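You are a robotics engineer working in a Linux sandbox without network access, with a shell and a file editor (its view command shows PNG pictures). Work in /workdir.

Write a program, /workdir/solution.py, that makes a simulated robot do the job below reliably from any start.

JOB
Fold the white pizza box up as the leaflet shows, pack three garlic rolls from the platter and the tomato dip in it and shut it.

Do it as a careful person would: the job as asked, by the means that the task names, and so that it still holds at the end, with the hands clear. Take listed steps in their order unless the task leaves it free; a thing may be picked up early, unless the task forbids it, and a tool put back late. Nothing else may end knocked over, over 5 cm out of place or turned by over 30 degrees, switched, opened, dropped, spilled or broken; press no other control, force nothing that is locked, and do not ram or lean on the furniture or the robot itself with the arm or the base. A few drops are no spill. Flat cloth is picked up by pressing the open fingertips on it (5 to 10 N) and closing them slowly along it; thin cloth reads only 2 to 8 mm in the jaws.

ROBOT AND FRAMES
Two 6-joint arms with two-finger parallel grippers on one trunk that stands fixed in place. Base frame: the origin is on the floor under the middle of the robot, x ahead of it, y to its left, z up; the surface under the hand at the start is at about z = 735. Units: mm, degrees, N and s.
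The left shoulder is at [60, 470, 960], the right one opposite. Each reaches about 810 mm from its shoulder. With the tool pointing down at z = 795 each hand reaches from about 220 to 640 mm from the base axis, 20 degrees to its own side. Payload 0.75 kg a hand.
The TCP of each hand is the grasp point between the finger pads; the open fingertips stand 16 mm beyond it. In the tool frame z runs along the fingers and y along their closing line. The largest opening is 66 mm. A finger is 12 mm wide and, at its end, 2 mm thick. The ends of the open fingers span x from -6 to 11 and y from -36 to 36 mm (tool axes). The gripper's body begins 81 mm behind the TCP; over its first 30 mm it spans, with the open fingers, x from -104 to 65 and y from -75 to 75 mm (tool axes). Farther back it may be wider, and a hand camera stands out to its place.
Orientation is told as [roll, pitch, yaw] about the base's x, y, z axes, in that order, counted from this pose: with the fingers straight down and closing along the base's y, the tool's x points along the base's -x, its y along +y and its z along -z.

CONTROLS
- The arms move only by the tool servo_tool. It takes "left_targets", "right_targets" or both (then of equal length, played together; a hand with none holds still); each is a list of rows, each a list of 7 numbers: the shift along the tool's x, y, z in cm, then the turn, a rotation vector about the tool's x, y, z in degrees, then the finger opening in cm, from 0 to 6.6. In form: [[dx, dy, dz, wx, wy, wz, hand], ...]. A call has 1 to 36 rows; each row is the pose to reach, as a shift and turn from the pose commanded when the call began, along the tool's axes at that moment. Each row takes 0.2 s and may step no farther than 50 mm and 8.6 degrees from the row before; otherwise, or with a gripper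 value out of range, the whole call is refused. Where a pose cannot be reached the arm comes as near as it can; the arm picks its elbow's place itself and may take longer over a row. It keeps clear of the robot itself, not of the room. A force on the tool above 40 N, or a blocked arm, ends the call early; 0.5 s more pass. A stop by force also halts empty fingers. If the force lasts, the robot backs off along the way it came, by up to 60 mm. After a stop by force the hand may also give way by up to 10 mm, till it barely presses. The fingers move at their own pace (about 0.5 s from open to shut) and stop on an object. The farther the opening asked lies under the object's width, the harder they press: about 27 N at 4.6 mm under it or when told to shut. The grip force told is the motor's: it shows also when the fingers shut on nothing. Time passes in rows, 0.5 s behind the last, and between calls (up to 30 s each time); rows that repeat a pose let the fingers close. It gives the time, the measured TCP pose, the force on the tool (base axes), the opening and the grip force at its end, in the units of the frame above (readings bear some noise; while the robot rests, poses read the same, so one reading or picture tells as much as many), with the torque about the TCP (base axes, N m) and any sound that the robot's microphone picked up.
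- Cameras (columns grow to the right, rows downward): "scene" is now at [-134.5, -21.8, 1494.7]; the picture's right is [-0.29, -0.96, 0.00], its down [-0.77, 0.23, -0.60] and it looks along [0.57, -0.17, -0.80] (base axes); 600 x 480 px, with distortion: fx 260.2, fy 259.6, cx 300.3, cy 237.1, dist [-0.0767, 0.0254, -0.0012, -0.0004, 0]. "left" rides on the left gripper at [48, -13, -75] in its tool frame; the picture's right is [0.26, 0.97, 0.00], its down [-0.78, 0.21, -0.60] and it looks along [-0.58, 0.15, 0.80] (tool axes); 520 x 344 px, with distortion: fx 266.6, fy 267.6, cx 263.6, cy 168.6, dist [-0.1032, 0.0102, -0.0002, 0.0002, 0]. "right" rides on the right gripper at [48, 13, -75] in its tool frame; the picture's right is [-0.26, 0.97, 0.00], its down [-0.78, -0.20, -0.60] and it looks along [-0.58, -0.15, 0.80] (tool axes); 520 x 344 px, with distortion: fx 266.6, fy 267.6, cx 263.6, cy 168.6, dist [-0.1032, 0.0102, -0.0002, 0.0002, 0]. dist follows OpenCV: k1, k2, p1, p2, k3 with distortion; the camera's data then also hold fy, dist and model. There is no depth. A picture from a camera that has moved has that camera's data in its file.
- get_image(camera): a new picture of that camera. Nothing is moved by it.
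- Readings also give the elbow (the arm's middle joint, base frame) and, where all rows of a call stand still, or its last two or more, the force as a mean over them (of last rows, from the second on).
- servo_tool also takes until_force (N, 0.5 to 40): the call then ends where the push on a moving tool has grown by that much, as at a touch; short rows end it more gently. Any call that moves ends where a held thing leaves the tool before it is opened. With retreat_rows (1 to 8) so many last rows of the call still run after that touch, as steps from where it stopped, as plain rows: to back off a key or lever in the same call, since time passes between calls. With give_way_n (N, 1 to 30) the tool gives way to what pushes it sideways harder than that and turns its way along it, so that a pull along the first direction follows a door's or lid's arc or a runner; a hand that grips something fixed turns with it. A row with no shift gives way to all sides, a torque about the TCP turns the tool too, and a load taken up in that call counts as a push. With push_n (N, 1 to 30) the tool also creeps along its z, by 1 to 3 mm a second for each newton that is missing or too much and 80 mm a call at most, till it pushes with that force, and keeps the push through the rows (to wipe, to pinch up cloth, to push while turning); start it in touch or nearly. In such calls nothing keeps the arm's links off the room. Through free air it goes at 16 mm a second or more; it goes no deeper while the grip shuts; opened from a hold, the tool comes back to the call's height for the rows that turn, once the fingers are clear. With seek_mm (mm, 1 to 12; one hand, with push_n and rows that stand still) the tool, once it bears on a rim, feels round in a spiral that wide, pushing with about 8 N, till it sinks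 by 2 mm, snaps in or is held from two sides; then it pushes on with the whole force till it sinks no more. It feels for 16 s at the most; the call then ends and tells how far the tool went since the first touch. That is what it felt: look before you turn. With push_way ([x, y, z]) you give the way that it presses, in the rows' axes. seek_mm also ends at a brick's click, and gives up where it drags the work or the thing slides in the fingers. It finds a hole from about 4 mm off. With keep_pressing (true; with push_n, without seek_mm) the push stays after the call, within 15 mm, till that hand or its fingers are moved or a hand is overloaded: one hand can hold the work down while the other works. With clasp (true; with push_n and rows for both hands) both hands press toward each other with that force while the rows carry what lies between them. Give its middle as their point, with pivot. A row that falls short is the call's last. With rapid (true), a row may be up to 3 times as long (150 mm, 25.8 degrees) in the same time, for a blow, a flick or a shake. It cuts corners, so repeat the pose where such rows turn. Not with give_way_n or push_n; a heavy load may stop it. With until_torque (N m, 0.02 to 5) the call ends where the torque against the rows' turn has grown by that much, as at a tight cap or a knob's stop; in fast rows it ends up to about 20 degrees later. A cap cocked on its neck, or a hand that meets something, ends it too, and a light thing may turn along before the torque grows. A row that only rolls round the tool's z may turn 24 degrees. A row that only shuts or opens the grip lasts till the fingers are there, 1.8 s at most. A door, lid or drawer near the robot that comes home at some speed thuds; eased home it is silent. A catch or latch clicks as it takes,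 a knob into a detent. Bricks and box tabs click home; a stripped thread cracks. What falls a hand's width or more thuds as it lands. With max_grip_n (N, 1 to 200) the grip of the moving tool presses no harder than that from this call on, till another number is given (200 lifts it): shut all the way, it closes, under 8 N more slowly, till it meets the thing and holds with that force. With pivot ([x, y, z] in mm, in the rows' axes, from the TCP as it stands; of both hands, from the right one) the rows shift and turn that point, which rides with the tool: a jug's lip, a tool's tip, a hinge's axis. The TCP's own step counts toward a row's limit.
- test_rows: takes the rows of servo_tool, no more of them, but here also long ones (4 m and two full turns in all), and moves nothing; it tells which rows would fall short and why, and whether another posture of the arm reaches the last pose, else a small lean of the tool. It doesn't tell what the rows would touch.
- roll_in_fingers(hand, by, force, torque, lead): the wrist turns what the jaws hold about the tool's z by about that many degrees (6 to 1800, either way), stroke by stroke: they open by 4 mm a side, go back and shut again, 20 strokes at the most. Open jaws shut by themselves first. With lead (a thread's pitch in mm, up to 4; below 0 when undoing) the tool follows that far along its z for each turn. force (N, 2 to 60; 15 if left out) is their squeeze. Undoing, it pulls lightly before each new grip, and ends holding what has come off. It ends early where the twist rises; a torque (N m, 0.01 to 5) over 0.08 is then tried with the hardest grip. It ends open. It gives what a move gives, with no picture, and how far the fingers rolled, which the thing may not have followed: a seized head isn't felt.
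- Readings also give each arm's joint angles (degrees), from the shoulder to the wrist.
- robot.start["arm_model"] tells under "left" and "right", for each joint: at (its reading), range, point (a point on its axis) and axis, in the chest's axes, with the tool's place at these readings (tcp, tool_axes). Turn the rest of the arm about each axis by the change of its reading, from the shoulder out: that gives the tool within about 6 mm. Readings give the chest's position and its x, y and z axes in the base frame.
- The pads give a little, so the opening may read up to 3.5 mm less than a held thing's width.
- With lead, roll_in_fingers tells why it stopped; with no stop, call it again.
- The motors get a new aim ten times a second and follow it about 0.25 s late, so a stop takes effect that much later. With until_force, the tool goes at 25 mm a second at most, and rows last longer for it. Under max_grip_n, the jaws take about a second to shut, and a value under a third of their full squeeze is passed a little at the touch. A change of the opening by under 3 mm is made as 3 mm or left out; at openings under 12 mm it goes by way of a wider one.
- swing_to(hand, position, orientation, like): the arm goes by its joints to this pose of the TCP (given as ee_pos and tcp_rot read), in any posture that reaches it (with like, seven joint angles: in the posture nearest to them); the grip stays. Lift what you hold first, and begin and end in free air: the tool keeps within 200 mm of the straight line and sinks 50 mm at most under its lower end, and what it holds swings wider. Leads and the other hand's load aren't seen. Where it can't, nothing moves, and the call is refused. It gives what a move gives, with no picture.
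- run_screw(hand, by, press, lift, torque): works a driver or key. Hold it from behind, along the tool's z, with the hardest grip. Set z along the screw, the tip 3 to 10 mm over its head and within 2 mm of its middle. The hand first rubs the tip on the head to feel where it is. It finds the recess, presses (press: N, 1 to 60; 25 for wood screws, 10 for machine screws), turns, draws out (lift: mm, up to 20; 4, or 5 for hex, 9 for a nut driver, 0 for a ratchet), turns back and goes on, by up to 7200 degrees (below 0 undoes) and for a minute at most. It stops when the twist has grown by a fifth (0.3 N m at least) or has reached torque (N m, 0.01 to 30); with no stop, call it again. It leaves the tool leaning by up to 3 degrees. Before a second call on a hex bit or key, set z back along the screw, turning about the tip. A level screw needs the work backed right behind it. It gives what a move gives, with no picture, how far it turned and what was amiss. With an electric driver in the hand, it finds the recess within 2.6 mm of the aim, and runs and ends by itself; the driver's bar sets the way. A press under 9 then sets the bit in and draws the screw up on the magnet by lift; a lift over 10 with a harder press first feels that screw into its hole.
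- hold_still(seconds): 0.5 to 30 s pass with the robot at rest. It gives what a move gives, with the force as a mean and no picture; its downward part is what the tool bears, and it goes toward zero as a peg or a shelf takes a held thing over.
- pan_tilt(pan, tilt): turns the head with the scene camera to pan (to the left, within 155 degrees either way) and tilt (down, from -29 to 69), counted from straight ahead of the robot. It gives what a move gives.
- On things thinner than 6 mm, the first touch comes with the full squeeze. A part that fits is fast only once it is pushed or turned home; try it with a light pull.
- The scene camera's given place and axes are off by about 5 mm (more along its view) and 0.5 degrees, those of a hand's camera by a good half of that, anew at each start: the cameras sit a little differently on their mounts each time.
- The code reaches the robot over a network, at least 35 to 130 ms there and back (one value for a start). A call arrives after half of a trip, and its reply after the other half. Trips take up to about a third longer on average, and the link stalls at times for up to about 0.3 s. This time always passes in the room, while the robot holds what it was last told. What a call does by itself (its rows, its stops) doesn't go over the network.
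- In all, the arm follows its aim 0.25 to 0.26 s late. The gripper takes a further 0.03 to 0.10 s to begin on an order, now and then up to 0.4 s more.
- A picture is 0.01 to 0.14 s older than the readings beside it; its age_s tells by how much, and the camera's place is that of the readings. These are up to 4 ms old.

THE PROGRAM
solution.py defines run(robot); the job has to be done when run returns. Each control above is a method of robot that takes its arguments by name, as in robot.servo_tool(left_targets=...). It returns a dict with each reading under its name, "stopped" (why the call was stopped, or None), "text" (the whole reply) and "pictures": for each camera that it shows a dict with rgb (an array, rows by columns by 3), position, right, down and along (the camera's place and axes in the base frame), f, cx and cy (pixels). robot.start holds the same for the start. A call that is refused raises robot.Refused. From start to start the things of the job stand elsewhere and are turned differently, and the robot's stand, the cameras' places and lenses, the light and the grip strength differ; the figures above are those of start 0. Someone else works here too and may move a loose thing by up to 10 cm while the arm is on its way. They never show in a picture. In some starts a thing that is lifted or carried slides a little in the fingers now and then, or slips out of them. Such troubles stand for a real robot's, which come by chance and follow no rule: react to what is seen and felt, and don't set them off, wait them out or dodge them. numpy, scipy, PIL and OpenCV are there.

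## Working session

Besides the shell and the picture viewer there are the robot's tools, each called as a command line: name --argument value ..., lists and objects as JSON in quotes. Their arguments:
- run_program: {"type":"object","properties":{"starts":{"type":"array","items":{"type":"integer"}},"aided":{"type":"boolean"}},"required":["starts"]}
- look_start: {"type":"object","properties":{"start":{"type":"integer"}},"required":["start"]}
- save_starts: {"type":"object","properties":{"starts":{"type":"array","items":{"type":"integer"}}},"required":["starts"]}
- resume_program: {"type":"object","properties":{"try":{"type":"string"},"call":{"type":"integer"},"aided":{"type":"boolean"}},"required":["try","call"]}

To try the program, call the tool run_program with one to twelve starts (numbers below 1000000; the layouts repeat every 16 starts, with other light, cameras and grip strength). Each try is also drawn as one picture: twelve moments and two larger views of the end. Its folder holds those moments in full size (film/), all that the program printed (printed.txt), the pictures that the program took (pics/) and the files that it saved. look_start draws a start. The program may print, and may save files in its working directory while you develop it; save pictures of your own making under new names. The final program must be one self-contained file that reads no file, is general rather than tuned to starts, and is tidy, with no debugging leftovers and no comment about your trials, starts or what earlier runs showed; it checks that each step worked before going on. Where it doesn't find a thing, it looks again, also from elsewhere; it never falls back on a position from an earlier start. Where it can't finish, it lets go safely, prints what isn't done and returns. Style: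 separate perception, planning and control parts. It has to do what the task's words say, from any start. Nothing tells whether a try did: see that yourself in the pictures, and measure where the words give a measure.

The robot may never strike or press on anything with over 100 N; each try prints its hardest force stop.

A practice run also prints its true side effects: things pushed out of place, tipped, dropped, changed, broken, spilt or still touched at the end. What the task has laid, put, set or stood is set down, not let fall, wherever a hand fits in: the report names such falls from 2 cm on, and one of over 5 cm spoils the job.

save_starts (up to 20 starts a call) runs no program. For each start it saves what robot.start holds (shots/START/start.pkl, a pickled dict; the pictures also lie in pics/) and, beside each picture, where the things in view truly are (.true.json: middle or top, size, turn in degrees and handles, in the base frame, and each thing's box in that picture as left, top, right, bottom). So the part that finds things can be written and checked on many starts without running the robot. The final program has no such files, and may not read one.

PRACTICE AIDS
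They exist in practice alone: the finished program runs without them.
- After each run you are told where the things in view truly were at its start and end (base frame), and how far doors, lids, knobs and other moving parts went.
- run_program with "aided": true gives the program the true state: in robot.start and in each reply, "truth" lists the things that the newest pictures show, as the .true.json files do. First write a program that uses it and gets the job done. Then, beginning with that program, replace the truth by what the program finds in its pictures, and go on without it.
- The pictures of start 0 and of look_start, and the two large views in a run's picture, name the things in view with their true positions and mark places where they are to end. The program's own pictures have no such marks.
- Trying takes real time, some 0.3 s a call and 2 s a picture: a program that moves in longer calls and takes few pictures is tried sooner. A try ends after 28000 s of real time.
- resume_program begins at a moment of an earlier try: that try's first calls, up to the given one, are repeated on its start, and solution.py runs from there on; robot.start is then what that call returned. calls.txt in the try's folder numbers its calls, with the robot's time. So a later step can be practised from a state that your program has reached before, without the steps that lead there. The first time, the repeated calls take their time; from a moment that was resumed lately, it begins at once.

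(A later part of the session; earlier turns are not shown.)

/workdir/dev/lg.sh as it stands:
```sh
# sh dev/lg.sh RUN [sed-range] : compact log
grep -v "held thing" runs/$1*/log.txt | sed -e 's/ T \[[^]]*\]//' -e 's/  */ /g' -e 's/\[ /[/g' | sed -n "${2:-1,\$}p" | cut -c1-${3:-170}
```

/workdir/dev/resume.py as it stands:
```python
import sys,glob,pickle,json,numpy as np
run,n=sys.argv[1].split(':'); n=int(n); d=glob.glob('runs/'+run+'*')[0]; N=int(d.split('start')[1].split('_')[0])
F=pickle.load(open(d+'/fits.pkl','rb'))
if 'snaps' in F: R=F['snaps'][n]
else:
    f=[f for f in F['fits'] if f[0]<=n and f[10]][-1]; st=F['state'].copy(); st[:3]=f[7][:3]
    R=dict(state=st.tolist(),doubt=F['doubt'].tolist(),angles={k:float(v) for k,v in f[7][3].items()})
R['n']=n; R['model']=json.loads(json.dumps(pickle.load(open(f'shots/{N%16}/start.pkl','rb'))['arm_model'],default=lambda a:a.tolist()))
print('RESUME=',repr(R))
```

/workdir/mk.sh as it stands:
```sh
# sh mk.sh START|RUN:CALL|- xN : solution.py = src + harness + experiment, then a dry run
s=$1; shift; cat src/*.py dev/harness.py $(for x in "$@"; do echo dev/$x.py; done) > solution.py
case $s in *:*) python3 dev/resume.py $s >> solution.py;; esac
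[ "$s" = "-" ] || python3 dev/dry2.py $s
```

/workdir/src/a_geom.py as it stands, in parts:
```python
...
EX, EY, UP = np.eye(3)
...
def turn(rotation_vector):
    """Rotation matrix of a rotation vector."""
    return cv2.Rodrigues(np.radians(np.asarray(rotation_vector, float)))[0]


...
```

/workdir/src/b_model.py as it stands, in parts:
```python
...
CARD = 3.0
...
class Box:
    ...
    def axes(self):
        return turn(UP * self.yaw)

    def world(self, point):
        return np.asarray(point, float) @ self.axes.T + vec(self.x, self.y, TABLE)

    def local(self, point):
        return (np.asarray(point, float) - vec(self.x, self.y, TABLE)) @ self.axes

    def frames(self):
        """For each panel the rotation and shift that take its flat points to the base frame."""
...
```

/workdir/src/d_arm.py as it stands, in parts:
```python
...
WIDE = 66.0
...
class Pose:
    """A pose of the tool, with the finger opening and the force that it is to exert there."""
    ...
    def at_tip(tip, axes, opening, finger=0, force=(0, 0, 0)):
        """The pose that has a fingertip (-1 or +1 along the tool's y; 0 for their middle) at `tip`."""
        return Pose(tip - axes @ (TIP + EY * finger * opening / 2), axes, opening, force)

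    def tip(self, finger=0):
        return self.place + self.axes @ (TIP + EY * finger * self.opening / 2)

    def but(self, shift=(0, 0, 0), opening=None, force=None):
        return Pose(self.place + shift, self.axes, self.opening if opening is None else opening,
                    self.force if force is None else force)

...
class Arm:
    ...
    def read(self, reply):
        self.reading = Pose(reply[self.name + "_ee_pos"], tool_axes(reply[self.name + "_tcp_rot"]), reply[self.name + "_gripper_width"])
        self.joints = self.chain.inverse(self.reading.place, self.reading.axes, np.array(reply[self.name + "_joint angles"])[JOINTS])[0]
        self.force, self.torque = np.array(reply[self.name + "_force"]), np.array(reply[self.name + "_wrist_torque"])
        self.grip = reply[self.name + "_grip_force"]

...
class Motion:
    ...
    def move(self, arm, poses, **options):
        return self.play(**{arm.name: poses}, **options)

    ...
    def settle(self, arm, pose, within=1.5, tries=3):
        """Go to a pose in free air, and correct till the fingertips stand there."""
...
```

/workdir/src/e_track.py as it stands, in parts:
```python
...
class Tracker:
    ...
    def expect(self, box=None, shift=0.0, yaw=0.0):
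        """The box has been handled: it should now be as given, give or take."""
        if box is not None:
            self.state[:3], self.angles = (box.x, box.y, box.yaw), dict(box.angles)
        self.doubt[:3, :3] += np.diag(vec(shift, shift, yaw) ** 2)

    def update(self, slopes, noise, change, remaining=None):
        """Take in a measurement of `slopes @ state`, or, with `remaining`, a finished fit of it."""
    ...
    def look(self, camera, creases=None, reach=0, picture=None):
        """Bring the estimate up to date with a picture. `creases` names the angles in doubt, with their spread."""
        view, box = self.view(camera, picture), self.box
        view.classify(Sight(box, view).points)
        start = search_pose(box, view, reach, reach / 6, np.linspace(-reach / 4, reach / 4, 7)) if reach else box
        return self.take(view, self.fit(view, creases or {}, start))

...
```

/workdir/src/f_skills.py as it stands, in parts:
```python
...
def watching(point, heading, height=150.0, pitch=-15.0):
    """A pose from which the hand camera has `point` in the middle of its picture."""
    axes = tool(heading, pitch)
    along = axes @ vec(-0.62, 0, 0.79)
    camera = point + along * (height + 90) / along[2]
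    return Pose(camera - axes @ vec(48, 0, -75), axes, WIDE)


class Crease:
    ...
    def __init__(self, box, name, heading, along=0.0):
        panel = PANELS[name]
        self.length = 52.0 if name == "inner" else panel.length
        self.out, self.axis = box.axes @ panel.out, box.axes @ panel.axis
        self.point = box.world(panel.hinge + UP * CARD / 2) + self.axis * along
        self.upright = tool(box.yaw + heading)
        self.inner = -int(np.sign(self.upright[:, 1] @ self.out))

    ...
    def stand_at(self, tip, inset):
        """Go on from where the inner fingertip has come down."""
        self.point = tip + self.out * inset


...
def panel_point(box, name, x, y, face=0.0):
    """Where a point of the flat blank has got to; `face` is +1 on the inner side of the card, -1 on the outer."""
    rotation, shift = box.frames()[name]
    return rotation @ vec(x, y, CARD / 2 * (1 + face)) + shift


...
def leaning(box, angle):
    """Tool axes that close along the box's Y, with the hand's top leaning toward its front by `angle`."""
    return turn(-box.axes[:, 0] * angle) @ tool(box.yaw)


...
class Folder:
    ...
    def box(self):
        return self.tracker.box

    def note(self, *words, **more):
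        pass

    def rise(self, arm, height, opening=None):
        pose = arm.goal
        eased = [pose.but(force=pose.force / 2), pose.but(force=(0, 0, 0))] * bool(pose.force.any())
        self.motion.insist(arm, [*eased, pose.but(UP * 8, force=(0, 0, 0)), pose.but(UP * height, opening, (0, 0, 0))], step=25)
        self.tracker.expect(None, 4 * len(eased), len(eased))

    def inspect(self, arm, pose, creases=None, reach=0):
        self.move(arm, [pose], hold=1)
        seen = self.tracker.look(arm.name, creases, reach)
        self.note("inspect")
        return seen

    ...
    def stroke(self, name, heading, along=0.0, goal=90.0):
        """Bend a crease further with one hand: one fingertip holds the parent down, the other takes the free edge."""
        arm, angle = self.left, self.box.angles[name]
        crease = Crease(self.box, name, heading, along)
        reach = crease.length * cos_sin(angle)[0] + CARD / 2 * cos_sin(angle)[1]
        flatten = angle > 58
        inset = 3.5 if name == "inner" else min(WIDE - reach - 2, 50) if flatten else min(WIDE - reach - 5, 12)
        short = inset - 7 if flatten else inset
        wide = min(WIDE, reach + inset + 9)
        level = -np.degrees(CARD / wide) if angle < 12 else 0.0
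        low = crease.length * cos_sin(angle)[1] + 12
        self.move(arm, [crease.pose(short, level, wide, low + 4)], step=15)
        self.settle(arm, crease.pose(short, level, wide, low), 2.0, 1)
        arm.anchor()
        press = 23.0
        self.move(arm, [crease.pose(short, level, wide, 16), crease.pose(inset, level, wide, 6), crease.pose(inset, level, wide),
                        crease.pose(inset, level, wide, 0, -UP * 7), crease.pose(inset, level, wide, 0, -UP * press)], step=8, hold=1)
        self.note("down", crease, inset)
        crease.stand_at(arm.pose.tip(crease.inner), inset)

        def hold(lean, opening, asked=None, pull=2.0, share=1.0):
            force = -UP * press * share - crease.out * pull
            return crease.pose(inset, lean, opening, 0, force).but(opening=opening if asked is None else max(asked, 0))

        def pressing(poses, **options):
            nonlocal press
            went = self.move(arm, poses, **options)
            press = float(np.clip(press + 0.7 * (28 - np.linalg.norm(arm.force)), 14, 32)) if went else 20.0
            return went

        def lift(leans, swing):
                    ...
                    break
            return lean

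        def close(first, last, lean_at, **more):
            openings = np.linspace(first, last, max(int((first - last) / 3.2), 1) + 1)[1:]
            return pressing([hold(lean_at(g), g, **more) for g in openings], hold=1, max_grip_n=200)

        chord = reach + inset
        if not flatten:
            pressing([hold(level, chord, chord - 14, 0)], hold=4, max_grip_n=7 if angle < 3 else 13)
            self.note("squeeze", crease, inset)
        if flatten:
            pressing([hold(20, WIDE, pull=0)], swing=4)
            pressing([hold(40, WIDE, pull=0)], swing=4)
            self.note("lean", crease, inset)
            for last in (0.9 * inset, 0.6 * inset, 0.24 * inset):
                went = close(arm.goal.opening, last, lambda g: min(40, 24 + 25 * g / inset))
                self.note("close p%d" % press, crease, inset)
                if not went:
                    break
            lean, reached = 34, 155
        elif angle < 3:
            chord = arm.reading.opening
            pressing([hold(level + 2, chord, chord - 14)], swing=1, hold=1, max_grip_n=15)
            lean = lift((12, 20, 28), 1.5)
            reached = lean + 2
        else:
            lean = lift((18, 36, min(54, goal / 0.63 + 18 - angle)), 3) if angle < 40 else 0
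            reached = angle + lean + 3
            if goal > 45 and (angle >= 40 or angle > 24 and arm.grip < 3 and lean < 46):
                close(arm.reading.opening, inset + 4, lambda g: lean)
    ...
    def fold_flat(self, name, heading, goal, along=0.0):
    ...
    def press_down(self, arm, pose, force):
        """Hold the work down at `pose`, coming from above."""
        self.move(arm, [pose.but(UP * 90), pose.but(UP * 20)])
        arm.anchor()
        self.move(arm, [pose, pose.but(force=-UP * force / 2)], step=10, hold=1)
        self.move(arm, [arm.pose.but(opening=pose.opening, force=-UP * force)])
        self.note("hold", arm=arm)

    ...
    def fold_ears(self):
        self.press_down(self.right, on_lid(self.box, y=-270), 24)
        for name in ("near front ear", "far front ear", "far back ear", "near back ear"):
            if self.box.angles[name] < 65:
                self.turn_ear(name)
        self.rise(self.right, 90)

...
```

```bash
cd /workdir
cat > dev/x5.py <<'E'
def front_path2(box, x=0.0, s=37.0):
    def tips(front, hem, backing=40, s=s):
        top = min(hem / 2, 90)
        bent = box.but({"front": front, "top": top, "inner": hem - top})
        push = bent.frames()["inner"][0][:, 2] * 6
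        return panel_point(bent, "inner", x, 141 + s, -1), panel_point(bent, "front", x, 81.3 + backing, -1), push
    f0,h0=box.angles['front'],box.angles['top']+box.angles['inner']
    carry, close = [], []
    if f0<15:
        carry += [Pose.at_tip(box.world((x, y, z)), leaning(box, 38), 0) for y, z in ((210, 9), (183, 9), (174, 16))]
    else:
        inside,_,push=tips(f0,h0)
        carry += [Pose.at_tip(inside-push*k, leaning(box, 38), 54, -1) for k in (3,0.5)]
    for front, hem, opening in ((0, 45, 0), (10, 51, 0), (20, 57, 14), (32, 63, 32), (44, 70, 48), (56, 76, 56), (68, 82, 56)):
        if f0<15 or front>f0+4:
            inside, _, push = tips(front, max(hem,h0+6))
            carry.append(Pose.at_tip(inside, leaning(box, 38), opening if f0<15 else 56, -1, push))
    for front, hem, backing, ss in ((80, 88, 40,s), (87, 96, 40,s), (90, 106, 38,s), (90, 118, 33,s), (90, 130, 27,s+1), (90, 145, 21,s+2), (90, 160, 16,s+3), (90, 180, 13,s+3)):
        inside, outside, push = tips(front, max(hem,h0+10), backing, ss)
        across = box.local(inside) - box.local(outside)
        lean = np.degrees(np.arctan2(across[2], -across[1])) if hem < 150 else 0.0
        close.append(Pose.at_tip((inside + outside) / 2, leaning(box, lean), np.linalg.norm(across), 0, -UP * 5 - box.axes[:, 1] * 2))
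    return carry, close
def front_pass(D):
    arm=D.left; box=D.box
    carry, close = front_path2(box)
    D.move(arm, [carry[0].but(UP * 70), carry[0].but(UP * 12)])
    D.settle(arm, carry[0], 2.0, 2)
    for pose in carry[1:] + close:
        D.move(arm, [pose], step=8, swing=4, max_grip_n=200)
        D.note("front want %s %.0f"%(box.local(pose.tip()).round()[1:],pose.opening))
    D.move(arm, [close[-1].but(opening=0)], hold=4)
    D.note("shut")
    D.move(arm, [close[-1].but(opening=30, force=(0, 0, 0))], hold=2)
    D.note("open")
    D.rise(arm, 100, WIDE)
    D.note("done")
def front_try(D):
    for k,v in D.R.truth.angles.items(): D.tracker.angles[k]=v
    front_pass(D)
    D.rise(D.right,110)
    for k,v in D.R.truth.angles.items(): D.tracker.angles[k]=v
    D.inspect(D.left, watching(D.box.world((0, 40, 0)), D.box.yaw, 150, -25), reach=12)
E
grep -n "^2[45][0-9]" runs/028_start4/calls.txt | tail -8; sh mk.sh 028_start4:250 x5 x4 | grep -v table
```

```text
246:246 465.7 s servo_tool
247:247 467.3 s servo_tool
248:248 469.5 s servo_tool
249:249 470.7 s servo_tool
250:250 472.4 s servo_tool
251:251 474.7 s servo_tool
252:252 476.4 s servo_tool
253:253 476.5 s get_image
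dry ok 19 calls  !! 19 [('front_try', 1267), ('inspect', 949)] {'hands': 13}
```

resume_program --try "028_start4" --call 250 --aided true

```text
start 4: the program ran to its end; ended at 498 s after 19 calls; force stops 0; side effects: none; picture: runs/030_start4/film.png
truly, at the start (base frame, mm): white pizza box middle [407.0, 173.0, 736.0], turned -178.0 degrees; garlic roll middle [378.0, -264.0, 760.0], turned -163.0 degrees; white pizza box inside top [407.0, 172.0, 738.0], turned -178.0 degrees; garlic roll middle [452.0, -295.0, 760.0], turned -123.0 degrees; garlic roll middle [305.0, -233.0, 760.0], turned 157.0 degrees; tomato dip middle [525.0, -326.0, 760.0], turned -113.0 degrees; white pizza box right back ear middle [303.0, 62.0, 736.0], turned to 0.0 degrees (shut 90.0, open 0.0); white pizza box back wall middle [411.0, 65.0, 736.0], turned to -0.0 degrees (shut 90.0, open 0.0); white pizza box right lid wing middle [318.0, -45.0, 736.0], turned to 0.0 degrees (shut 90.0, open 0.0); white pizza box lid middle [415.0, -38.0, 736.0], turned to 0.0 degrees (shut 90.0, open 0.0); white pizza box right side middle [299.0, 169.0, 736.0], turned to -0.0 degrees (shut 90.0, open 0.0); platter middle [415.0, -280.0, 741.0], turned -113.0 degrees; white pizza box left back ear middle [519.0, 70.0, 736.0], turned to 0.0 degrees (shut 90.0, open 0.0); white pizza box left lid wing middle [513.0, -37.0, 736.0], turned to 0.0 degrees (shut 90.0, open 0.0); white pizza box lid flap middle [419.0, -136.0, 736.0], turned to 0.0 degrees (shut 90.0, open 0.0); white pizza box left side middle [515.0, 178.0, 736.0], turned to -0.0 degrees (shut 90.0, open 0.0)
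truly, at the end (base frame, mm): white pizza box middle [381.0, 168.0, 737.0], turned -177.0 degrees; garlic roll middle [378.0, -264.0, 760.0], turned -163.0 degrees; white pizza box inside top [382.0, 167.0, 738.0], turned -177.0 degrees; garlic roll middle [452.0, -295.0, 760.0], turned -123.0 degrees; garlic roll middle [305.0, -233.0, 760.0], turned 157.0 degrees; tomato dip middle [525.0, -326.0, 760.0], turned -113.0 degrees; white pizza box left back ear middle [440.0, 89.0, 765.0], turned to 82.6 degrees (shut 90.0, open 0.0); white pizza box inner wall middle [377.0, 261.0, 798.0], turned to 71.5 degrees (shut 90.0, open 0.0); white pizza box right back ear middle [330.0, 82.0, 766.0], turned to 80.4 degrees (shut 90.0, open 0.0); white pizza box right front ear middle [322.0, 247.0, 766.0], turned to 84.0 degrees (shut 90.0, open 0.0); white pizza box back wall middle [387.0, 60.0, 736.0], turned to -0.0 degrees (shut 90.0, open 0.0); white pizza box left side middle [465.0, 173.0, 763.0], turned to 86.4 degrees (shut 90.0, open 0.0); white pizza box wall top middle [376.0, 283.0, 782.0], turned to 27.3 degrees (shut 90.0, open 0.0); white pizza box right side middle [297.0, 164.0, 763.0], turned to 83.2 degrees (shut 90.0, open 0.0); white pizza box front wall middle [376.0, 266.0, 757.0], turned to 51.6 degrees (shut 90.0, open 0.0); white pizza box left front ear middle [431.0, 252.0, 765.0], turned to 84.5 degrees (shut 90.0, open 0.0)
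truly, parts that move: white pizza box right back ear turns from 90 (shut) to 0 (open) degrees: 0 at the start, 0 to 80.5 on the way, 80.4 at the end; white pizza box back wall turns from 90 (shut) to 0 (open) degrees: -0 at the start, -0 to -0 on the way, -0 at the end; white pizza box right lid wing turns from 90 (shut) to 0 (open) degrees: 0 at the start, 0 to 0.1 on the way, 0.1 at the end; white pizza box lid turns from 90 (shut) to 0 (open) degrees: 0 at the start, -0.1 to 0 on the way, -0 at the end; white pizza box right side turns from 90 (shut) to 0 (open) degrees: -0 at the start, -0 to 87.6 on the way, 83.2 at the end; white pizza box left back ear turns from 90 (shut) to 0 (open) degrees: 0 at the start, 0 to 82.6 on the way, 82.6 at the end; white pizza box left lid wing turns from 90 (shut) to 0 (open) degrees: 0 at the start, 0 to 0.1 on the way, 0.1 at the end; white pizza box lid flap turns from 90 (shut) to 0 (open) degrees: 0 at the start, 0 to 0.4 on the way, 0.4 at the end
269 498s inspect fit 121 0.67 est (375,171,4) F=52 T=27 I=72 Sf=86 Eff=84 Sn=83 Efn=84 | (381,168,3) F=52 T=27 I=72 Sf=86 Eff=84 Sn=83 Efn=84
```

```bash
cd /workdir && sh dev/lg.sh 030
```

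```text
253 477s front want [112. 62.] 54 tip [-4 114 62] F [-2 0 1] g 54/0 | (382,170,3) F=51 T=13 I=71 Sf=86 Eff=84 Sn=83 Efn=84
254 478s front want [102. 57.] 56 tip [-7 104 55] F [-1 1 2] g 57/0 | (382,169,3) F=55 T=15 I=80 Sf=86 Eff=85 Sn=83 Efn=84
255 479s front want [87. 55.] 56 tip [-7 90 52] F [-2 2 2] g 56/0 | (382,169,3) F=64 T=16 I=83 Sf=85 Eff=86 Sn=83 Efn=85
256 480s front want [70. 52.] 47 tip [-6 74 52] F [-1 1 -1] g 47/1 | (382,169,3) F=76 T=16 I=84 Sf=85 Eff=88 Sn=82 Efn=87
257 482s front want [64. 50.] 46 tip [-6 68 51] F [-3 3 0] g 47/2 | (382,169,3) F=83 T=16 I=84 Sf=85 Eff=89 Sn=82 Efn=88
258 483s front want [61. 45.] 44 tip [-5 65 44] F [-3 2 2] g 44/0 | (382,169,3) F=89 T=18 I=92 Sf=85 Eff=89 Sn=82 Efn=89
259 484s front want [62. 38.] 41 tip [-4 65 39] F [-2 3 4] g 41/0 | (382,169,3) F=90 T=19 I=99 Sf=85 Eff=90 Sn=82 Efn=90
260 485s front want [64. 31.] 38 tip [-4 66 36] F [-5 5 12] g 37/4 | (382,169,3) F=90 T=19 I=105 Sf=85 Eff=91 Sn=82 Efn=91
261 486s front want [67. 24.] 32 tip [-3 68 32] F [-7 6 20] g 32/6 | (382,169,3) F=91 T=26 I=108 Sf=85 Eff=92 Sn=84 Efn=91
262 488s front want [71. 18.] 23 tip [-2 72 27] F [-9 7 23] g 26/16 | (382,169,3) F=90 T=35 I=114 Sf=86 Eff=90 Sn=85 Efn=90
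263 489s front want [78. 14.] 10 tip [-2 77 21] F [-4 3 20] g 15/21 | (382,169,3) F=90 T=47 I=120 Sf=87 Eff=90 Sn=87 Efn=90
264 491s shut tip [-2 80 19] F [-3 2 16] g 8/32 | (382,169,3) F=90 T=58 I=121 Sf=88 Eff=90 Sn=88 Efn=90
265 492s open tip [-3 80 14] F [0 -2 2] g 30/1 | (382,169,3) F=90 T=48 I=117 Sf=88 Eff=90 Sn=88 Efn=90
266 494s done tip [-2 81 117] F [0 0 -2] g 66/0 | (382,169,3) F=52 T=27 I=72 Sf=86 Eff=84 Sn=83 Efn=84
269 498s inspect fit 121 0.67 est (375,171,4) F=52 T=27 I=72 Sf=86 Eff=84 Sn=83 Efn=84 | (381,168,3) F=52 T=27 I=72 Sf=86 Eff=84 Sn=83 Efn=84
```

```bash
cd /workdir
python3 - <<'E'
import re
s=open('src/f_skills.py').read()
s=s.replace('self.length = 52.0 if name == "inner" else panel.length','self.length = 58.9 if name == "top" else panel.length')
s=s.replace('inset = 3.5 if name == "inner" else','inset = 3.0 if name == "top" else')
old=s[s.index('        press = 23.0\n'):s.index('        def hold(lean, opening, asked')]
new='''        press = 23.0
        self.move(arm, [crease.pose(short, level, wide, 16), crease.pose(inset, level, wide, 6), crease.pose(inset, level, wide),
                        crease.pose(inset, level, wide, 0, -UP * 7), crease.pose(inset, level, wide, 0, -UP * press)], step=8, hold=1)
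        self.note("down", crease, inset)
        crease.stand_at(arm.pose.tip(crease.inner), inset)

'''
s=s.replace(old,new)
old=s[s.index('        if not flatten:\n            pressing([hold(level, chord'):s.index('        if flatten:\n            pressing([hold(20')]
new='''        for _ in range(0 if flatten else 5):
            pressing([hold(level, chord, chord - 14, 0)], hold=6, max_grip_n=9 if angle < 3 else 13)
            self.note("squeeze %.1f" % arm.reading.opening, crease, inset)
            spare = arm.reading.opening - reach
            if name != "top" or arm.grip > 3 and spare > 0.3:
                break
            crease.point = crease.point - crease.out * (2.5 - spare if arm.grip > 3 else -4.0)
            self.move(arm, [hold(level, wide, pull=0, share=0.6), hold(level, wide, pull=0, share=0.3), crease.pose(inset, level, wide, 5),
                            crease.pose(inset, level, wide, 5), crease.pose(inset, level, wide), crease.pose(inset, level, wide, 0, -UP * 7),
                            crease.pose(inset, level, wide, 0, -UP * press)], step=8, hold=1, max_grip_n=200)
            self.note("down", crease, inset)
            crease.stand_at(arm.pose.tip(crease.inner), inset)
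'''
s=s.replace(old,new)
s=s.replace('''        elif angle < 3:
            chord''','''        elif angle < 3 and name == "top":
            lean = lift((12, 18, 24, 30, 36, 44, 52), 1.5)
            reached = lean - 6
        elif angle < 3:
            chord''')
open('src/f_skills.py','w').write(s)
E
cat > dev/x6.py <<'E'
@guarded
def run(D):
    D.only=['front','top','inner']; D.fold_flat('top',0,32)
E
sh dev/lg.sh 027_start4 86,91; sed -n 158,164p runs/027_start4/calls.txt
```

```text
154 276s close p24 tip [-40 -1 3] F [-3 1 29] g 29/0 | (378,184,6) Sf=84 Eff=-12 Ebf=-12 Sn=141 Efn=-15 Ebn=-15
 STOP 155 ['pressing:1020', 'close:1035'] row 6 (left hand): the force on the tool passed its limit at 42 N (th
156 278s close p20 tip [-50 -2 13] F [-2 2 5] g 17/2 | (380,183,5) Sf=84 Eff=-12 Ebf=-12 Sn=139 Efn=-11 Ebn=-11
159 283s set fit 93 0.59 est (376,183,6) Sf=86 Eff=-12 Ebf=-12 Sn=85 Efn=-5 Ebn=-5 | (385,183,5) Sf=84 Eff=-12 Ebf=-12 Sn=83 Efn=-7 Ebn=-7
162 289s hover inner fit 44 0.72 est (377,184,6) Sf=86 Eff=-12 Ebf=-12 Sn=85 Efn=-5 Ebn=-5 | (385,183,5) Sf=84 Eff=-12 Ebf=-12 Sn=83 Efn=-7 Ebn=-7
165 294s down tip [-9 136 2] F [2 -1 20] g 66/0 | (385,183,5) Sf=84 Eff=-12 Ebf=-12 Sn=83 Efn=-7 Ebn=-7
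158 283.1 s servo_tool
159 283.2 s get_image
160 285.1 s servo_tool
161 289.2 s servo_tool
162 289.3 s get_image
163 291.0 s servo_tool
164 291.9 s servo_tool
```

```bash
cd /workdir && sh mk.sh 027_start4:160 x6 | grep -v table
```

```text
dry ok 42 calls  !! 9 [('stroke', 1044), ('pressing', 1025)] {'left sing': 9, 'left table': 12}
  !! 10 [('fold_flat', 1099), ('stroke', 1050)] {'left sing': 10, 'left table': 12}
  !! 11 [('stroke', 1044), ('pressing', 1025)] {'left sing': 6, 'left table': -5}
  !! 12 [('fold_flat', 1099), ('stroke', 1050)] {'left ik': 10, 'left sing': 5, 'left table': -5}
  !! 13 [('stroke', 1044), ('pressing', 1025)] {'left sing': 9, 'left table': -23, 'left platform': 15}
  !! 14 [('fold_flat', 1099), ('stroke', 1050)] {'left sing': 11, 'left table': -24}
  !! 15 [('lift', 1032), ('pressing', 1025)] {'left sing': 10, 'left table': -42, 'left platform': 5}
  !! 16 [('lift', 1032), ('pressing', 1025)] {'left table': -52, 'left platform': 5}
  !! 17 [('lift', 1032), ('pressing', 1025)] {'left table': -64, 'left platform': 6}
  !! 18 [('lift', 1032), ('pressing', 1025)] {'left table': -78, 'left platform': 7}
  !! 19 [('lift', 1032), ('pressing', 1025)] {'left table': -94, 'left platform': 8}
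  !! 20 [('lift', 1032), ('pressing', 1025)] {'left table': -115, 'left platform': 8}
  !! 21 [('lift', 1032), ('pressing', 1025)] {'left table': -133, 'left platform': 9}
  !! 22 [('insist', 691), ('<genexpr>', 691)] {'left table': -132, 'left platform': 7}
  !! 23 [('insist', 691), ('<genexpr>', 691)] {'left sing': 6, 'left table': -90, 'left platform': 5}
  !! 24 [('fold_flat', 1099), ('stroke', 1010)] {'left sing': 14}
  !! 35 [('stroke', 1044), ('pressing', 1025)] {'left table': 10}
  !! 36 [('fold_flat', 1099), ('stroke', 1050)] {'left table': 9}
  !! 37 [('lift', 1032), ('pressing', 1025)] {'left table': -14}
  !! 38 [('lift', 1032), ('pressing', 1025)] {'left table': -44}
  !! 39 [('lift', 1032), ('pressing', 1025)] {'left table': -78}
  !! 40 [('insist', 691), ('<genexpr>', 691)] {'left table': -82}
  !! 41 [('insist', 691), ('<genexpr>', 691)] {'left sing': 13, 'left table': -50}
```

resume_program --try "027_start4" --call 160 --aided true

```text
start 4: the program ran to its end; ended at 491 s after 108 calls; force stops 1, the hardest at 42 N; side effects: none; picture: runs/031_start4/film.png
truly, at the start (base frame, mm): white pizza box middle [407.0, 173.0, 736.0], turned -178.0 degrees; garlic roll middle [378.0, -264.0, 760.0], turned -163.0 degrees; white pizza box inside top [407.0, 172.0, 738.0], turned -178.0 degrees; garlic roll middle [452.0, -295.0, 760.0], turned -123.0 degrees; garlic roll middle [305.0, -233.0, 760.0], turned 157.0 degrees; tomato dip middle [525.0, -326.0, 760.0], turned -113.0 degrees; white pizza box right back ear middle [303.0, 62.0, 736.0], turned to 0.0 degrees (shut 90.0, open 0.0); white pizza box back wall middle [411.0, 65.0, 736.0], turned to -0.0 degrees (shut 90.0, open 0.0); white pizza box right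 lid wing middle [318.0, -45.0, 736.0], turned to 0.0 degrees (shut 90.0, open 0.0); white pizza box lid middle [415.0, -38.0, 736.0], turned to 0.0 degrees (shut 90.0, open 0.0); white pizza box right side middle [299.0, 169.0, 736.0], turned to -0.0 degrees (shut 90.0, open 0.0); platter middle [415.0, -280.0, 741.0], turned -113.0 degrees; white pizza box left back ear middle [519.0, 70.0, 736.0], turned to 0.0 degrees (shut 90.0, open 0.0); white pizza box left lid wing middle [513.0, -37.0, 736.0], turned to 0.0 degrees (shut 90.0, open 0.0); white pizza box lid flap middle [419.0, -136.0, 736.0], turned to 0.0 degrees (shut 90.0, open 0.0); white pizza box left side middle [515.0, 178.0, 736.0], turned to -0.0 degrees (shut 90.0, open 0.0)
truly, at the end (base frame, mm): white pizza box middle [396.0, 185.0, 737.0], turned -174.0 degrees; garlic roll middle [378.0, -264.0, 760.0], turned -163.0 degrees; white pizza box inside top [396.0, 183.0, 738.0], turned -174.0 degrees; garlic roll middle [452.0, -295.0, 760.0], turned -123.0 degrees; garlic roll middle [305.0, -233.0, 760.0], turned 157.0 degrees; tomato dip middle [525.0, -326.0, 760.0], turned -113.0 degrees; white pizza box inner wall middle [380.0, 345.0, 755.0], turned to 41.3 degrees (shut 90.0, open 0.0); white pizza box wall top middle [382.0, 322.0, 737.0], turned to 2.1 degrees (shut 90.0, open 0.0); white pizza box front wall middle [385.0, 293.0, 737.0], turned to -0.1 degrees (shut 90.0, open 0.0); white pizza box left front ear middle [475.0, 300.0, 762.0], turned to -11.8 degrees (shut 90.0, open 0.0); white pizza box right front ear middle [297.0, 283.0, 762.0], turned to -7.2 degrees (shut 90.0, open 0.0); white pizza box left side middle [480.0, 193.0, 763.0], turned to 84.0 degrees (shut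 90.0, open 0.0); white pizza box right side middle [311.0, 176.0, 763.0], turned to 82.2 degrees (shut 90.0, open 0.0); platter middle [415.0, -280.0, 741.0], turned -113.0 degrees; white pizza box back wall middle [407.0, 77.0, 737.0], turned to 0.0 degrees (shut 90.0, open 0.0); white pizza box left back ear middle [497.0, 88.0, 762.0], turned to -11.8 degrees (shut 90.0, open 0.0)
truly, parts that move: white pizza box right back ear turns from 90 (shut) to 0 (open) degrees: 0 at the start, -18.8 to 0 on the way, -7.3 at the end; white pizza box back wall turns from 90 (shut) to 0 (open) degrees: -0 at the start, -0 to 0.2 on the way, 0 at the end; white pizza box right lid wing turns from 90 (shut) to 0 (open) degrees: 0 at the start, 0 to 0.1 on the way, 0.1 at the end; white pizza box lid turns from 90 (shut) to 0 (open) degrees: 0 at the start, -0.1 to 0 on the way, 0 at the end; white pizza box right side turns from 90 (shut) to 0 (open) degrees: -0 at the start, -0 to 145.6 on the way, 82.2 at the end; white pizza box left back ear turns from 90 (shut) to 0 (open) degrees: 0 at the start, -28 to 0.2 on the way, -11.8 at the end; white pizza box left lid wing turns from 90 (shut) to 0 (open) degrees: 0 at the start, 0 to 0.1 on the way, 0.1 at the end; white pizza box lid flap turns from 90 (shut) to 0 (open) degrees: 0 at the start, 0 to 0 on the way, 0 at the end
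267 489s set fit 40 0.74 est (388,187,6) T=-2 I=44 FIX T | (396,185,6) T=2 I=41
```

```bash
cd /workdir && sh dev/lg.sh 031
```

```text
162 289s hover top fit 44 0.71 est (377,184,6) | (385,183,5) 
165 294s down tip [-7 131 2] F [2 0 17] g 66/0 | (385,183,5) 
166 296s squeeze 63.2 tip [-7 131 2] F [-2 4 24] g 63/6 | (385,184,5) 
167 299s lean 12 p26 tip [-7 131 2] F [-5 4 26] g 63/9 | (385,184,5) T=9 I=9
168 300s lean 18 p26 tip [-6 131 2] F [-5 6 26] g 62/6 | (385,184,5) T=12 I=12
169 302s lean 24 p26 tip [-6 131 3] F [-5 4 27] g 62/9 | (385,184,5) T=16 I=16
170 304s lean 30 p26 tip [-6 131 2] F [-4 5 27] g 61/6 | (385,184,5) T=16 I=23
171 306s lean 36 p27 tip [-6 131 3] F [-4 5 27] g 60/7 | (385,184,5) T=16 I=30
172 308s lean 44 p27 tip [-5 131 3] F [-5 5 27] g 58/6 | (385,184,5) T=14 I=42
173 310s lean 52 p27 tip [-5 132 3] F [-6 5 27] g 55/7 | (385,184,5) T=9 I=57
176 315s set fit 31 0.55 est (380,184,6) T=25 FIX T FIX I | (386,182,5) T=4 I=26
179 321s down tip [-11 136 2] F [0 -1 31] g 66/0 | (386,182,5) T=4 I=26
180 323s squeeze 56.3 tip [-12 136 2] F [0 1 28] g 56/8 | (386,188,5) T=4 I=26
181 325s down tip [-11 131 2] F [1 0 30] g 66/0 | (386,185,5) T=4 I=26
182 327s squeeze 55.1 tip [-11 134 2] F [1 1 28] g 55/8 | (386,190,5) T=4 I=26
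183 330s down tip [-12 127 2] F [2 0 27] g 66/0 | (386,187,5) T=4 I=26
184 332s squeeze 56.5 tip [-12 130 2] F [0 2 28] g 56/8 | (386,191,5) T=4 I=26
185 334s down tip [-13 125 2] F [1 -1 28] g 66/0 | (387,188,5) T=4 I=26
186 336s squeeze 58.0 tip [-11 127 2] F [0 3 33] g 58/10 | (387,193,6) T=4 I=26
187 338s down tip [-10 122 2] F [0 0 30] g 66/0 | (387,191,6) T=4 I=26
188 340s squeeze 59.4 tip [-11 126 2] F [-1 2 28] g 59/13 | (388,193,6) T=4 I=26
189 342s lean 18 p26 tip [-11 126 2] F [1 -1 18] g 47/0 | (388,193,6) T=15 I=54
192 347s set fit 50 0.82 est (381,193,6) I=26 FIX T | (389,191,6) T=4 I=24
195 352s down tip [-4 130 2] F [1 1 26] g 66/0 | (389,191,6) T=4 I=24
196 354s squeeze 52.5 tip [-6 133 1] F [-5 5 31] g 52/11 | (389,192,5) T=3 I=25
197 356s down tip [-4 122 2] F [1 0 23] g 66/0 | (391,187,5) T=3 I=25
198 358s squeeze 59.4 tip [-4 126 2] F [-5 6 26] g 59/11 | (391,188,5) T=2 I=26
199 360s lean 18 p27 tip [-4 127 2] F [-3 3 19] g 46/0 | (391,188,5) T=15 I=55
202 365s set fit 48 0.80 est (386,183,5) I=26 | (393,181,5) T=4 I=25
205 370s down tip [-8 135 2] F [3 0 24] g 66/0 | (393,181,5) T=4 I=25
206 372s squeeze 51.0 tip [-9 135 2] F [5 -5 22] g 51/9 | (393,182,5) T=4 I=25
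207 374s down tip [-12 128 1] F [1 3 29] g 66/0 | (393,179,5) T=4 I=25
208 376s squeeze 57.7 tip [-12 129 1] F [4 -2 28] g 58/9 | (393,179,5) T=4 I=25
209 379s down tip [-14 125 1] F [0 2 31] g 66/0 | (392,179,5) T=4 I=25
210 381s squeeze 60.0 tip [-14 126 1] F [4 -2 25] g 60/8 | (392,179,5) T=4 I=25
211 384s lean 12 p30 tip [-14 126 2] F [3 -2 24] g 54/6 | (392,179,5) T=8 I=44
212 385s lean 18 p32 tip [-13 126 2] F [2 -3 24] g 47/5 | (392,179,5) T=12 I=56
213 387s lean 24 p32 tip [-14 127 2] F [2 -4 25] g 35/0 | (392,179,5) T=16 I=72
216 391s set fit 51 0.78 est (384,181,5) I=26 | (391,179,5) T=2 I=26
219 396s down tip [-9 135 2] F [1 -2 18] g 66/0 | (391,179,5) T=2 I=26
220 398s squeeze 57.7 tip [-9 134 2] F [1 -1 22] g 58/2 | (391,181,5) T=2 I=26
221 401s down tip [-5 139 2] F [5 -2 30] g 66/0 | (391,178,5) T=2 I=26
222 403s squeeze 59.2 tip [-6 139 1] F [1 3 26] g 59/6 | (391,184,5) T=2 I=26
223 406s lean 12 p30 tip [-5 141 2] F [0 0 25] g 47/7 | (391,184,5) I=39
224 408s lean 18 p28 tip [-5 140 2] F [-4 4 31] g 46/9 | (391,184,5) I=47
225 409s lean 24 p27 tip [-4 140 2] F [-4 5 29] g 46/7 | (391,184,5) I=54
226 411s lean 30 p26 tip [-4 140 3] F [-4 5 28] g 45/9 | (391,184,5) I=61
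227 412s lean 36 p26 tip [-4 140 3] F [-4 5 27] g 44/7 | (391,184,5) I=67
228 415s lean 44 p26 tip [-4 140 3] F [-5 5 28] g 43/9 | (391,184,5) T=2 I=75
229 417s lean 52 p25 tip [-4 139 3] F [-5 5 28] g 42/8 | (391,184,5) T=2 I=85
232 423s set fit 37 0.67 est (385,185,6) T=19 I=26 FIX T FIX I | (391,183,5) T=3 I=44
235 428s down tip [-8 133 2] F [1 -2 22] g 66/0 | (391,183,5) T=3 I=44
236 430s squeeze 61.2 tip [-8 135 1] F [-3 3 26] g 61/6 | (391,186,5) T=3 I=44
237 433s lean 12 p27 tip [-7 135 2] F [-4 1 24] g 47/0 | (391,186,5) T=5 I=46
240 437s set fit 41 0.77 est (385,187,6) T=3 I=44 | (392,185,5) T=5 I=44
243 442s down tip [-5 131 2] F [3 -2 18] g 65/0 | (392,185,5) T=5 I=44
244 444s squeeze 47.8 tip [-4 133 2] F [-2 1 23] g 48/1 | (392,188,5) T=5 I=44
245 446s down tip [-1 135 2] F [3 -2 26] g 66/0 | (393,183,5) T=5 I=43
246 449s squeeze 47.0 tip [-2 139 1] F [-1 1 22] g 47/0 | (393,187,5) T=3 I=43
247 451s down tip [1 140 2] F [5 -1 20] g 66/0 | (394,181,5) T=3 I=43
248 453s squeeze 49.3 tip [1 140 1] F [1 0 26] g 49/0 | (394,186,5) I=43
249 455s down tip [4 144 2] F [3 -2 26] g 66/0 | (395,178,5) T=2 I=43
250 458s squeeze 49.0 tip [6 144 1] F [-1 1 27] g 49/0 | (395,183,6) I=42
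251 460s down tip [9 145 2] F [5 -2 22] g 65/0 | (395,179,6) T=2 I=41
252 462s squeeze 48.1 tip [9 144 1] F [-1 0 29] g 48/1 | (395,186,6) I=41
253 464s down tip [11 142 2] F [3 -4 28] g 65/0 | (395,183,6) T=2 I=41
254 466s lean 18 p32 tip [11 143 2] F [-1 -2 23] g 51/0 | (396,184,6) I=41
257 470s set fit 43 0.74 est (387,187,6) I=44 | (396,184,6) T=2 I=41
260 476s down tip [-9 136 2] F [1 -1 20] g 66/0 | (396,184,6) T=2 I=41
261 478s squeeze 49.0 tip [-9 136 1] F [-1 -2 21] g 49/3 | (396,186,6) T=2 I=41
262 480s down tip [-6 138 2] F [3 -2 26] g 66/0 | (396,183,6) T=2 I=41
263 482s squeeze 61.8 tip [-6 139 1] F [-1 4 28] g 62/6 | (396,185,6) T=2 I=41
264 485s lean 12 p32 tip [-7 140 1] F [-1 0 20] g 48/0 | (396,185,6) T=2 I=41
267 489s set fit 40 0.74 est (388,187,6) T=-2 I=44 FIX T | (396,185,6) T=2 I=41
```

```bash
cd /workdir
python3 - <<'E'
s=open('src/f_skills.py').read()
s=s.replace('self.length = 58.9 if name == "top" else panel.length','self.length = 52.0 if name == "inner" else panel.length')
s=s.replace('inset = 3.0 if name == "top" else','inset = 6.0 if name == "inner" else')
old=s[s.index('        for _ in range(0 if flatten else 5):'):s.index('        if flatten:\n            pressing([hold(20')]
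new='''        if not flatten:
            pressing([hold(level, chord, chord - 14, 0)], hold=4, max_grip_n=9 if angle < 3 else 13)
            self.note("squeeze", crease, inset)
'''
s=s.replace(old,new)
s=s.replace('''        elif angle < 3 and name == "top":
            lean = lift((12, 18, 24, 30, 36, 44, 52), 1.5)
            reached = lean - 6
''','''        elif name == "inner":
            chord = arm.reading.opening
            pressing([hold(level + 2, chord, chord - 14)], swing=1, hold=1, max_grip_n=12)
            lean = lift(np.linspace(0, 36 - angle, 4)[1:], 1.8)
            reached = angle + lean + 2
''')
open('src/f_skills.py','w').write(s)
E
cat > dev/x5.py <<'E'
def scoop_path(box, x=0.0):
    h0=box.angles['top']+box.angles['inner']; i0=box.angles['inner']
    def at(front, top, bend, s, lean, push=3.0, gap=0.0):
        bent = box.but({"front": front, "top": top, "inner": i0+bend})
        normal=bent.frames()["inner"][0][:, 2]
        return Pose.at_tip(panel_point(bent, "inner", x, 141 + s, -1)-normal*gap, leaning(box, lean), WIDE, 1, normal*push)
    entry=[Pose.at_tip(box.world((x,y,4.5)),leaning(box,52),WIDE,1) for y in (206,184)]
    up=[at(*r) for r in ((3,4,8,38,52),(14,8,12,34,52),(28,8,12,28,52),(44,8,10,24,52),(60,7,9,23,48),(76,7,9,23,44),(90,7,9,23,40))]
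    over=[at(90,t,b,s,l,6) for t,b,s,l in ((22,18,23,38),(42,18,24,36),(62,16,26,34),(82,16,28,32),(88,22,30,30))]
    return entry,up,over
def front_path2(box, x=0.0, s=35.0):
    def tips(front, hem, backing=40, s=s):
        top = min(hem - box.angles['inner'] - 12, 88) if hem<178 else 90
        bent = box.but({"front": front, "top": top, "inner": hem - top})
        push = bent.frames()["inner"][0][:, 2] * 6
        return panel_point(bent, "inner", x, 141 + s, -1), panel_point(bent, "front", x, 81.3 + backing, -1), push
    f0,h0=box.angles['front'],box.angles['top']+box.angles['inner']
    carry, close = [], []
    inside,_,push=tips(f0,h0)
    carry += [Pose.at_tip(inside-push*k, leaning(box, 38), 54, -1) for k in (3,0.5)]
    for front, hem in ((44, 70), (56, 76), (68, 82)):
        if front>f0+4:
            inside, _, push = tips(front, max(hem,h0+10))
            carry.append(Pose.at_tip(inside, leaning(box, 38), 56, -1, push))
    for front, hem, backing, ss in ((80, 88, 40,s), (87, 96, 40,s), (90, 106, 38,s), (90, 118, 33,s), (90, 130, 27,s+1), (90, 145, 21,s+2), (90, 160, 16,s+3), (90, 180, 13,s+5)):
        inside, outside, push = tips(front, max(hem,h0+10), backing, ss)
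        across = box.local(inside) - box.local(outside)
        lean = np.degrees(np.arctan2(across[2], -across[1])) if hem < 150 else 0.0
        close.append(Pose.at_tip((inside + outside) / 2, leaning(box, lean), np.linalg.norm(across), 0, -UP * 5 - box.axes[:, 1] * 2))
    return carry, close
def front_pass(D):
    arm=D.left; box=D.box
    carry, close = front_path2(box)
    D.move(arm, [carry[0].but(UP * 12)])
    D.settle(arm, carry[0], 2.0, 2)
    for pose in carry[1:] + close:
        D.move(arm, [pose], step=8, swing=4, max_grip_n=200)
        D.note("front want %s %.0f"%(box.local(pose.tip()).round()[1:],pose.opening))
    D.move(arm, [close[-1].but(opening=0)], hold=4)
    D.note("shut")
    D.move(arm, [close[-1].but(opening=30, force=(0, 0, 0))], hold=2)
    D.note("open")
    D.rise(arm, 100, WIDE)
    D.note("done")
def true_angles(D):
    if not D.dry:
        for k,v in D.R.truth.angles.items(): D.tracker.angles[k]=v
def front_try(D):
    arm=D.left
    D.inspect(arm, watching(D.box.world((0, 110, 0)), D.box.yaw - 20, 130, -20), reach=12); box=D.box
    D.press_down(D.right, Pose.at_tip(box.world((0, -47, CARD + 1)), turn(-box.axes[:, 1] * 5) @ leaning(box, -36), 0), 26)
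    D.tracker.expect(None, 3, 1); D.tracker.look("left"); box=D.box
    entry,up,over=scoop_path(box)
    D.move(arm,[entry[0].but(UP*70),entry[0].but(UP*12)]); D.settle(arm,entry[0],1.5,2)
    for p in entry[1:]+up+over:
        D.move(arm,[p],step=6,swing=4); D.note('scoop want %s'%box.local(p.tip(1)).round()[1:]+' at %s'%D.R.truth.local(arm.pose.tip(1)).round()[1:])
    D.move(arm,[p.but(force=(0,0,0)) for p in (over[2],over[0],up[-2],up[-3].but(box.axes[:,1]*25+UP*25))],step=14)
    D.note('back'); D.tracker.angles.update(front=48,top=45); true_angles(D)
    front_pass(D)
    D.rise(D.right,110); true_angles(D)
    D.inspect(D.left, watching(D.box.world((0, 40, 0)), D.box.yaw, 150, -25), reach=12)
E
cat > dev/x6.py <<'E'
@guarded
def run(D):
    D.fold_flat('inner',0,16); D.fold_ears(); D.note('MARK')
    D.only=['front','top','inner','far side','near side','far front ear','near front ear']; front_try(D)
E
sh mk.sh 027_start4:160 x5 x6 | cut -c1-200
```

```text
dry ok 80 calls  !! 9 [('lift', 1032), ('pressing', 1025)] {'left table': -9}
  !! 10 [('insist', 691), ('<genexpr>', 691)] {'left table': -8}
  !! 15 [('fold_ears', 1120), ('press_down', 1100)] {'right table': 6}
  !! 43 [('front_try', 1280), ('press_down', 1099)] {'right table': 14}
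  !! 44 [('front_try', 1280), ('press_down', 1100)] {'right ik': -31, 'right table': -29}
  !! 79 [('insist', 691), ('<genexpr>', 691)] {'right table': -11}
  !! 80 [('front_try', 1290), ('inspect', 949)] {'hands': 15}
```

resume_program --try "027_start4" --call 160 --aided true

```text
start 4: the program ran to its end; ended at 496 s after 114 calls; force stops 6, the hardest at 58 N; side effects: none; picture: runs/032_start4/film.png
truly, at the start (base frame, mm): white pizza box middle [407.0, 173.0, 736.0], turned -178.0 degrees; garlic roll middle [378.0, -264.0, 760.0], turned -163.0 degrees; white pizza box inside top [407.0, 172.0, 738.0], turned -178.0 degrees; garlic roll middle [452.0, -295.0, 760.0], turned -123.0 degrees; garlic roll middle [305.0, -233.0, 760.0], turned 157.0 degrees; tomato dip middle [525.0, -326.0, 760.0], turned -113.0 degrees; white pizza box right back ear middle [303.0, 62.0, 736.0], turned to 0.0 degrees (shut 90.0, open 0.0); white pizza box back wall middle [411.0, 65.0, 736.0], turned to -0.0 degrees (shut 90.0, open 0.0); white pizza box right lid wing middle [318.0, -45.0, 736.0], turned to 0.0 degrees (shut 90.0, open 0.0); white pizza box lid middle [415.0, -38.0, 736.0], turned to 0.0 degrees (shut 90.0, open 0.0); white pizza box right side middle [299.0, 169.0, 736.0], turned to -0.0 degrees (shut 90.0, open 0.0); platter middle [415.0, -280.0, 741.0], turned -113.0 degrees; white pizza box left back ear middle [519.0, 70.0, 736.0], turned to 0.0 degrees (shut 90.0, open 0.0); white pizza box left lid wing middle [513.0, -37.0, 736.0], turned to 0.0 degrees (shut 90.0, open 0.0); white pizza box lid flap middle [419.0, -136.0, 736.0], turned to 0.0 degrees (shut 90.0, open 0.0); white pizza box left side middle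 [515.0, 178.0, 736.0], turned to -0.0 degrees (shut 90.0, open 0.0)
truly, at the end (base frame, mm): white pizza box middle [384.0, 180.0, 737.0], turned -175.0 degrees; garlic roll middle [378.0, -264.0, 760.0], turned -163.0 degrees; white pizza box inside top [384.0, 178.0, 738.0], turned -175.0 degrees; garlic roll middle [452.0, -295.0, 760.0], turned -123.0 degrees; garlic roll middle [305.0, -233.0, 760.0], turned 157.0 degrees; white pizza box inner wall middle [376.0, 278.0, 804.0], turned to 70.4 degrees (shut 90.0, open 0.0); white pizza box left back ear middle [446.0, 101.0, 765.0], turned to 79.0 degrees (shut 90.0, open 0.0); white pizza box right back ear middle [335.0, 92.0, 766.0], turned to 79.4 degrees (shut 90.0, open 0.0); white pizza box right front ear middle [322.0, 257.0, 766.0], turned to 82.2 degrees (shut 90.0, open 0.0); white pizza box right side middle [300.0, 173.0, 763.0], turned to 83.1 degrees (shut 90.0, open 0.0); white pizza box wall top middle [375.0, 295.0, 782.0], turned to 9.9 degrees (shut 90.0, open 0.0); white pizza box left side middle [467.0, 187.0, 763.0], turned to 85.5 degrees (shut 90.0, open 0.0); white pizza box back wall middle [393.0, 72.0, 737.0], turned to 0.1 degrees (shut 90.0, open 0.0); white pizza box front wall middle [376.0, 277.0, 758.0], turned to 52.6 degrees (shut 90.0, open 0.0); white pizza box left front ear middle [432.0, 265.0, 765.0], turned to 84.0 degrees (shut 90.0, open 0.0); white pizza box lid middle [402.0, -31.0, 737.0], turned to -0.1 degrees (shut 90.0, open 0.0)
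truly, parts that move: white pizza box right back ear turns from 90 (shut) to 0 (open) degrees: 0 at the start, -7.3 to 154.7 on the way, 79.4 at the end; white pizza box back wall turns from 90 (shut) to 0 (open) degrees: -0 at the start, -1.1 to 0.5 on the way, 0.1 at the end; white pizza box right lid wing turns from 90 (shut) to 0 (open) degrees: 0 at the start, 0 to 0.1 on the way, 0.1 at the end; white pizza box lid turns from 90 (shut) to 0 (open) degrees: 0 at the start, -0.7 to 0.8 on the way, -0.1 at the end; white pizza box right side turns from 90 (shut) to 0 (open) degrees: -0 at the start, -0 to 86.1 on the way, 83.1 at the end; white pizza box left back ear turns from 90 (shut) to 0 (open) degrees: 0 at the start, -11.9 to 152.8 on the way, 79 at the end; white pizza box left lid wing turns from 90 (shut) to 0 (open) degrees: 0 at the start, 0 to 0.1 on the way, 0.1 at the end; white pizza box lid flap turns from 90 (shut) to 0 (open) degrees: 0 at the start, 0 to 0.1 on the way, 0 at the end
274 496s inspect fit 144 0.87 est (378,182,5) F=53 T=10 I=70 Sf=86 Eff=84 Sn=83 Efn=82 | (384,180,5) F=53 T=10 I=70 Sf=86 Eff=84 Sn=83 Efn=82
```

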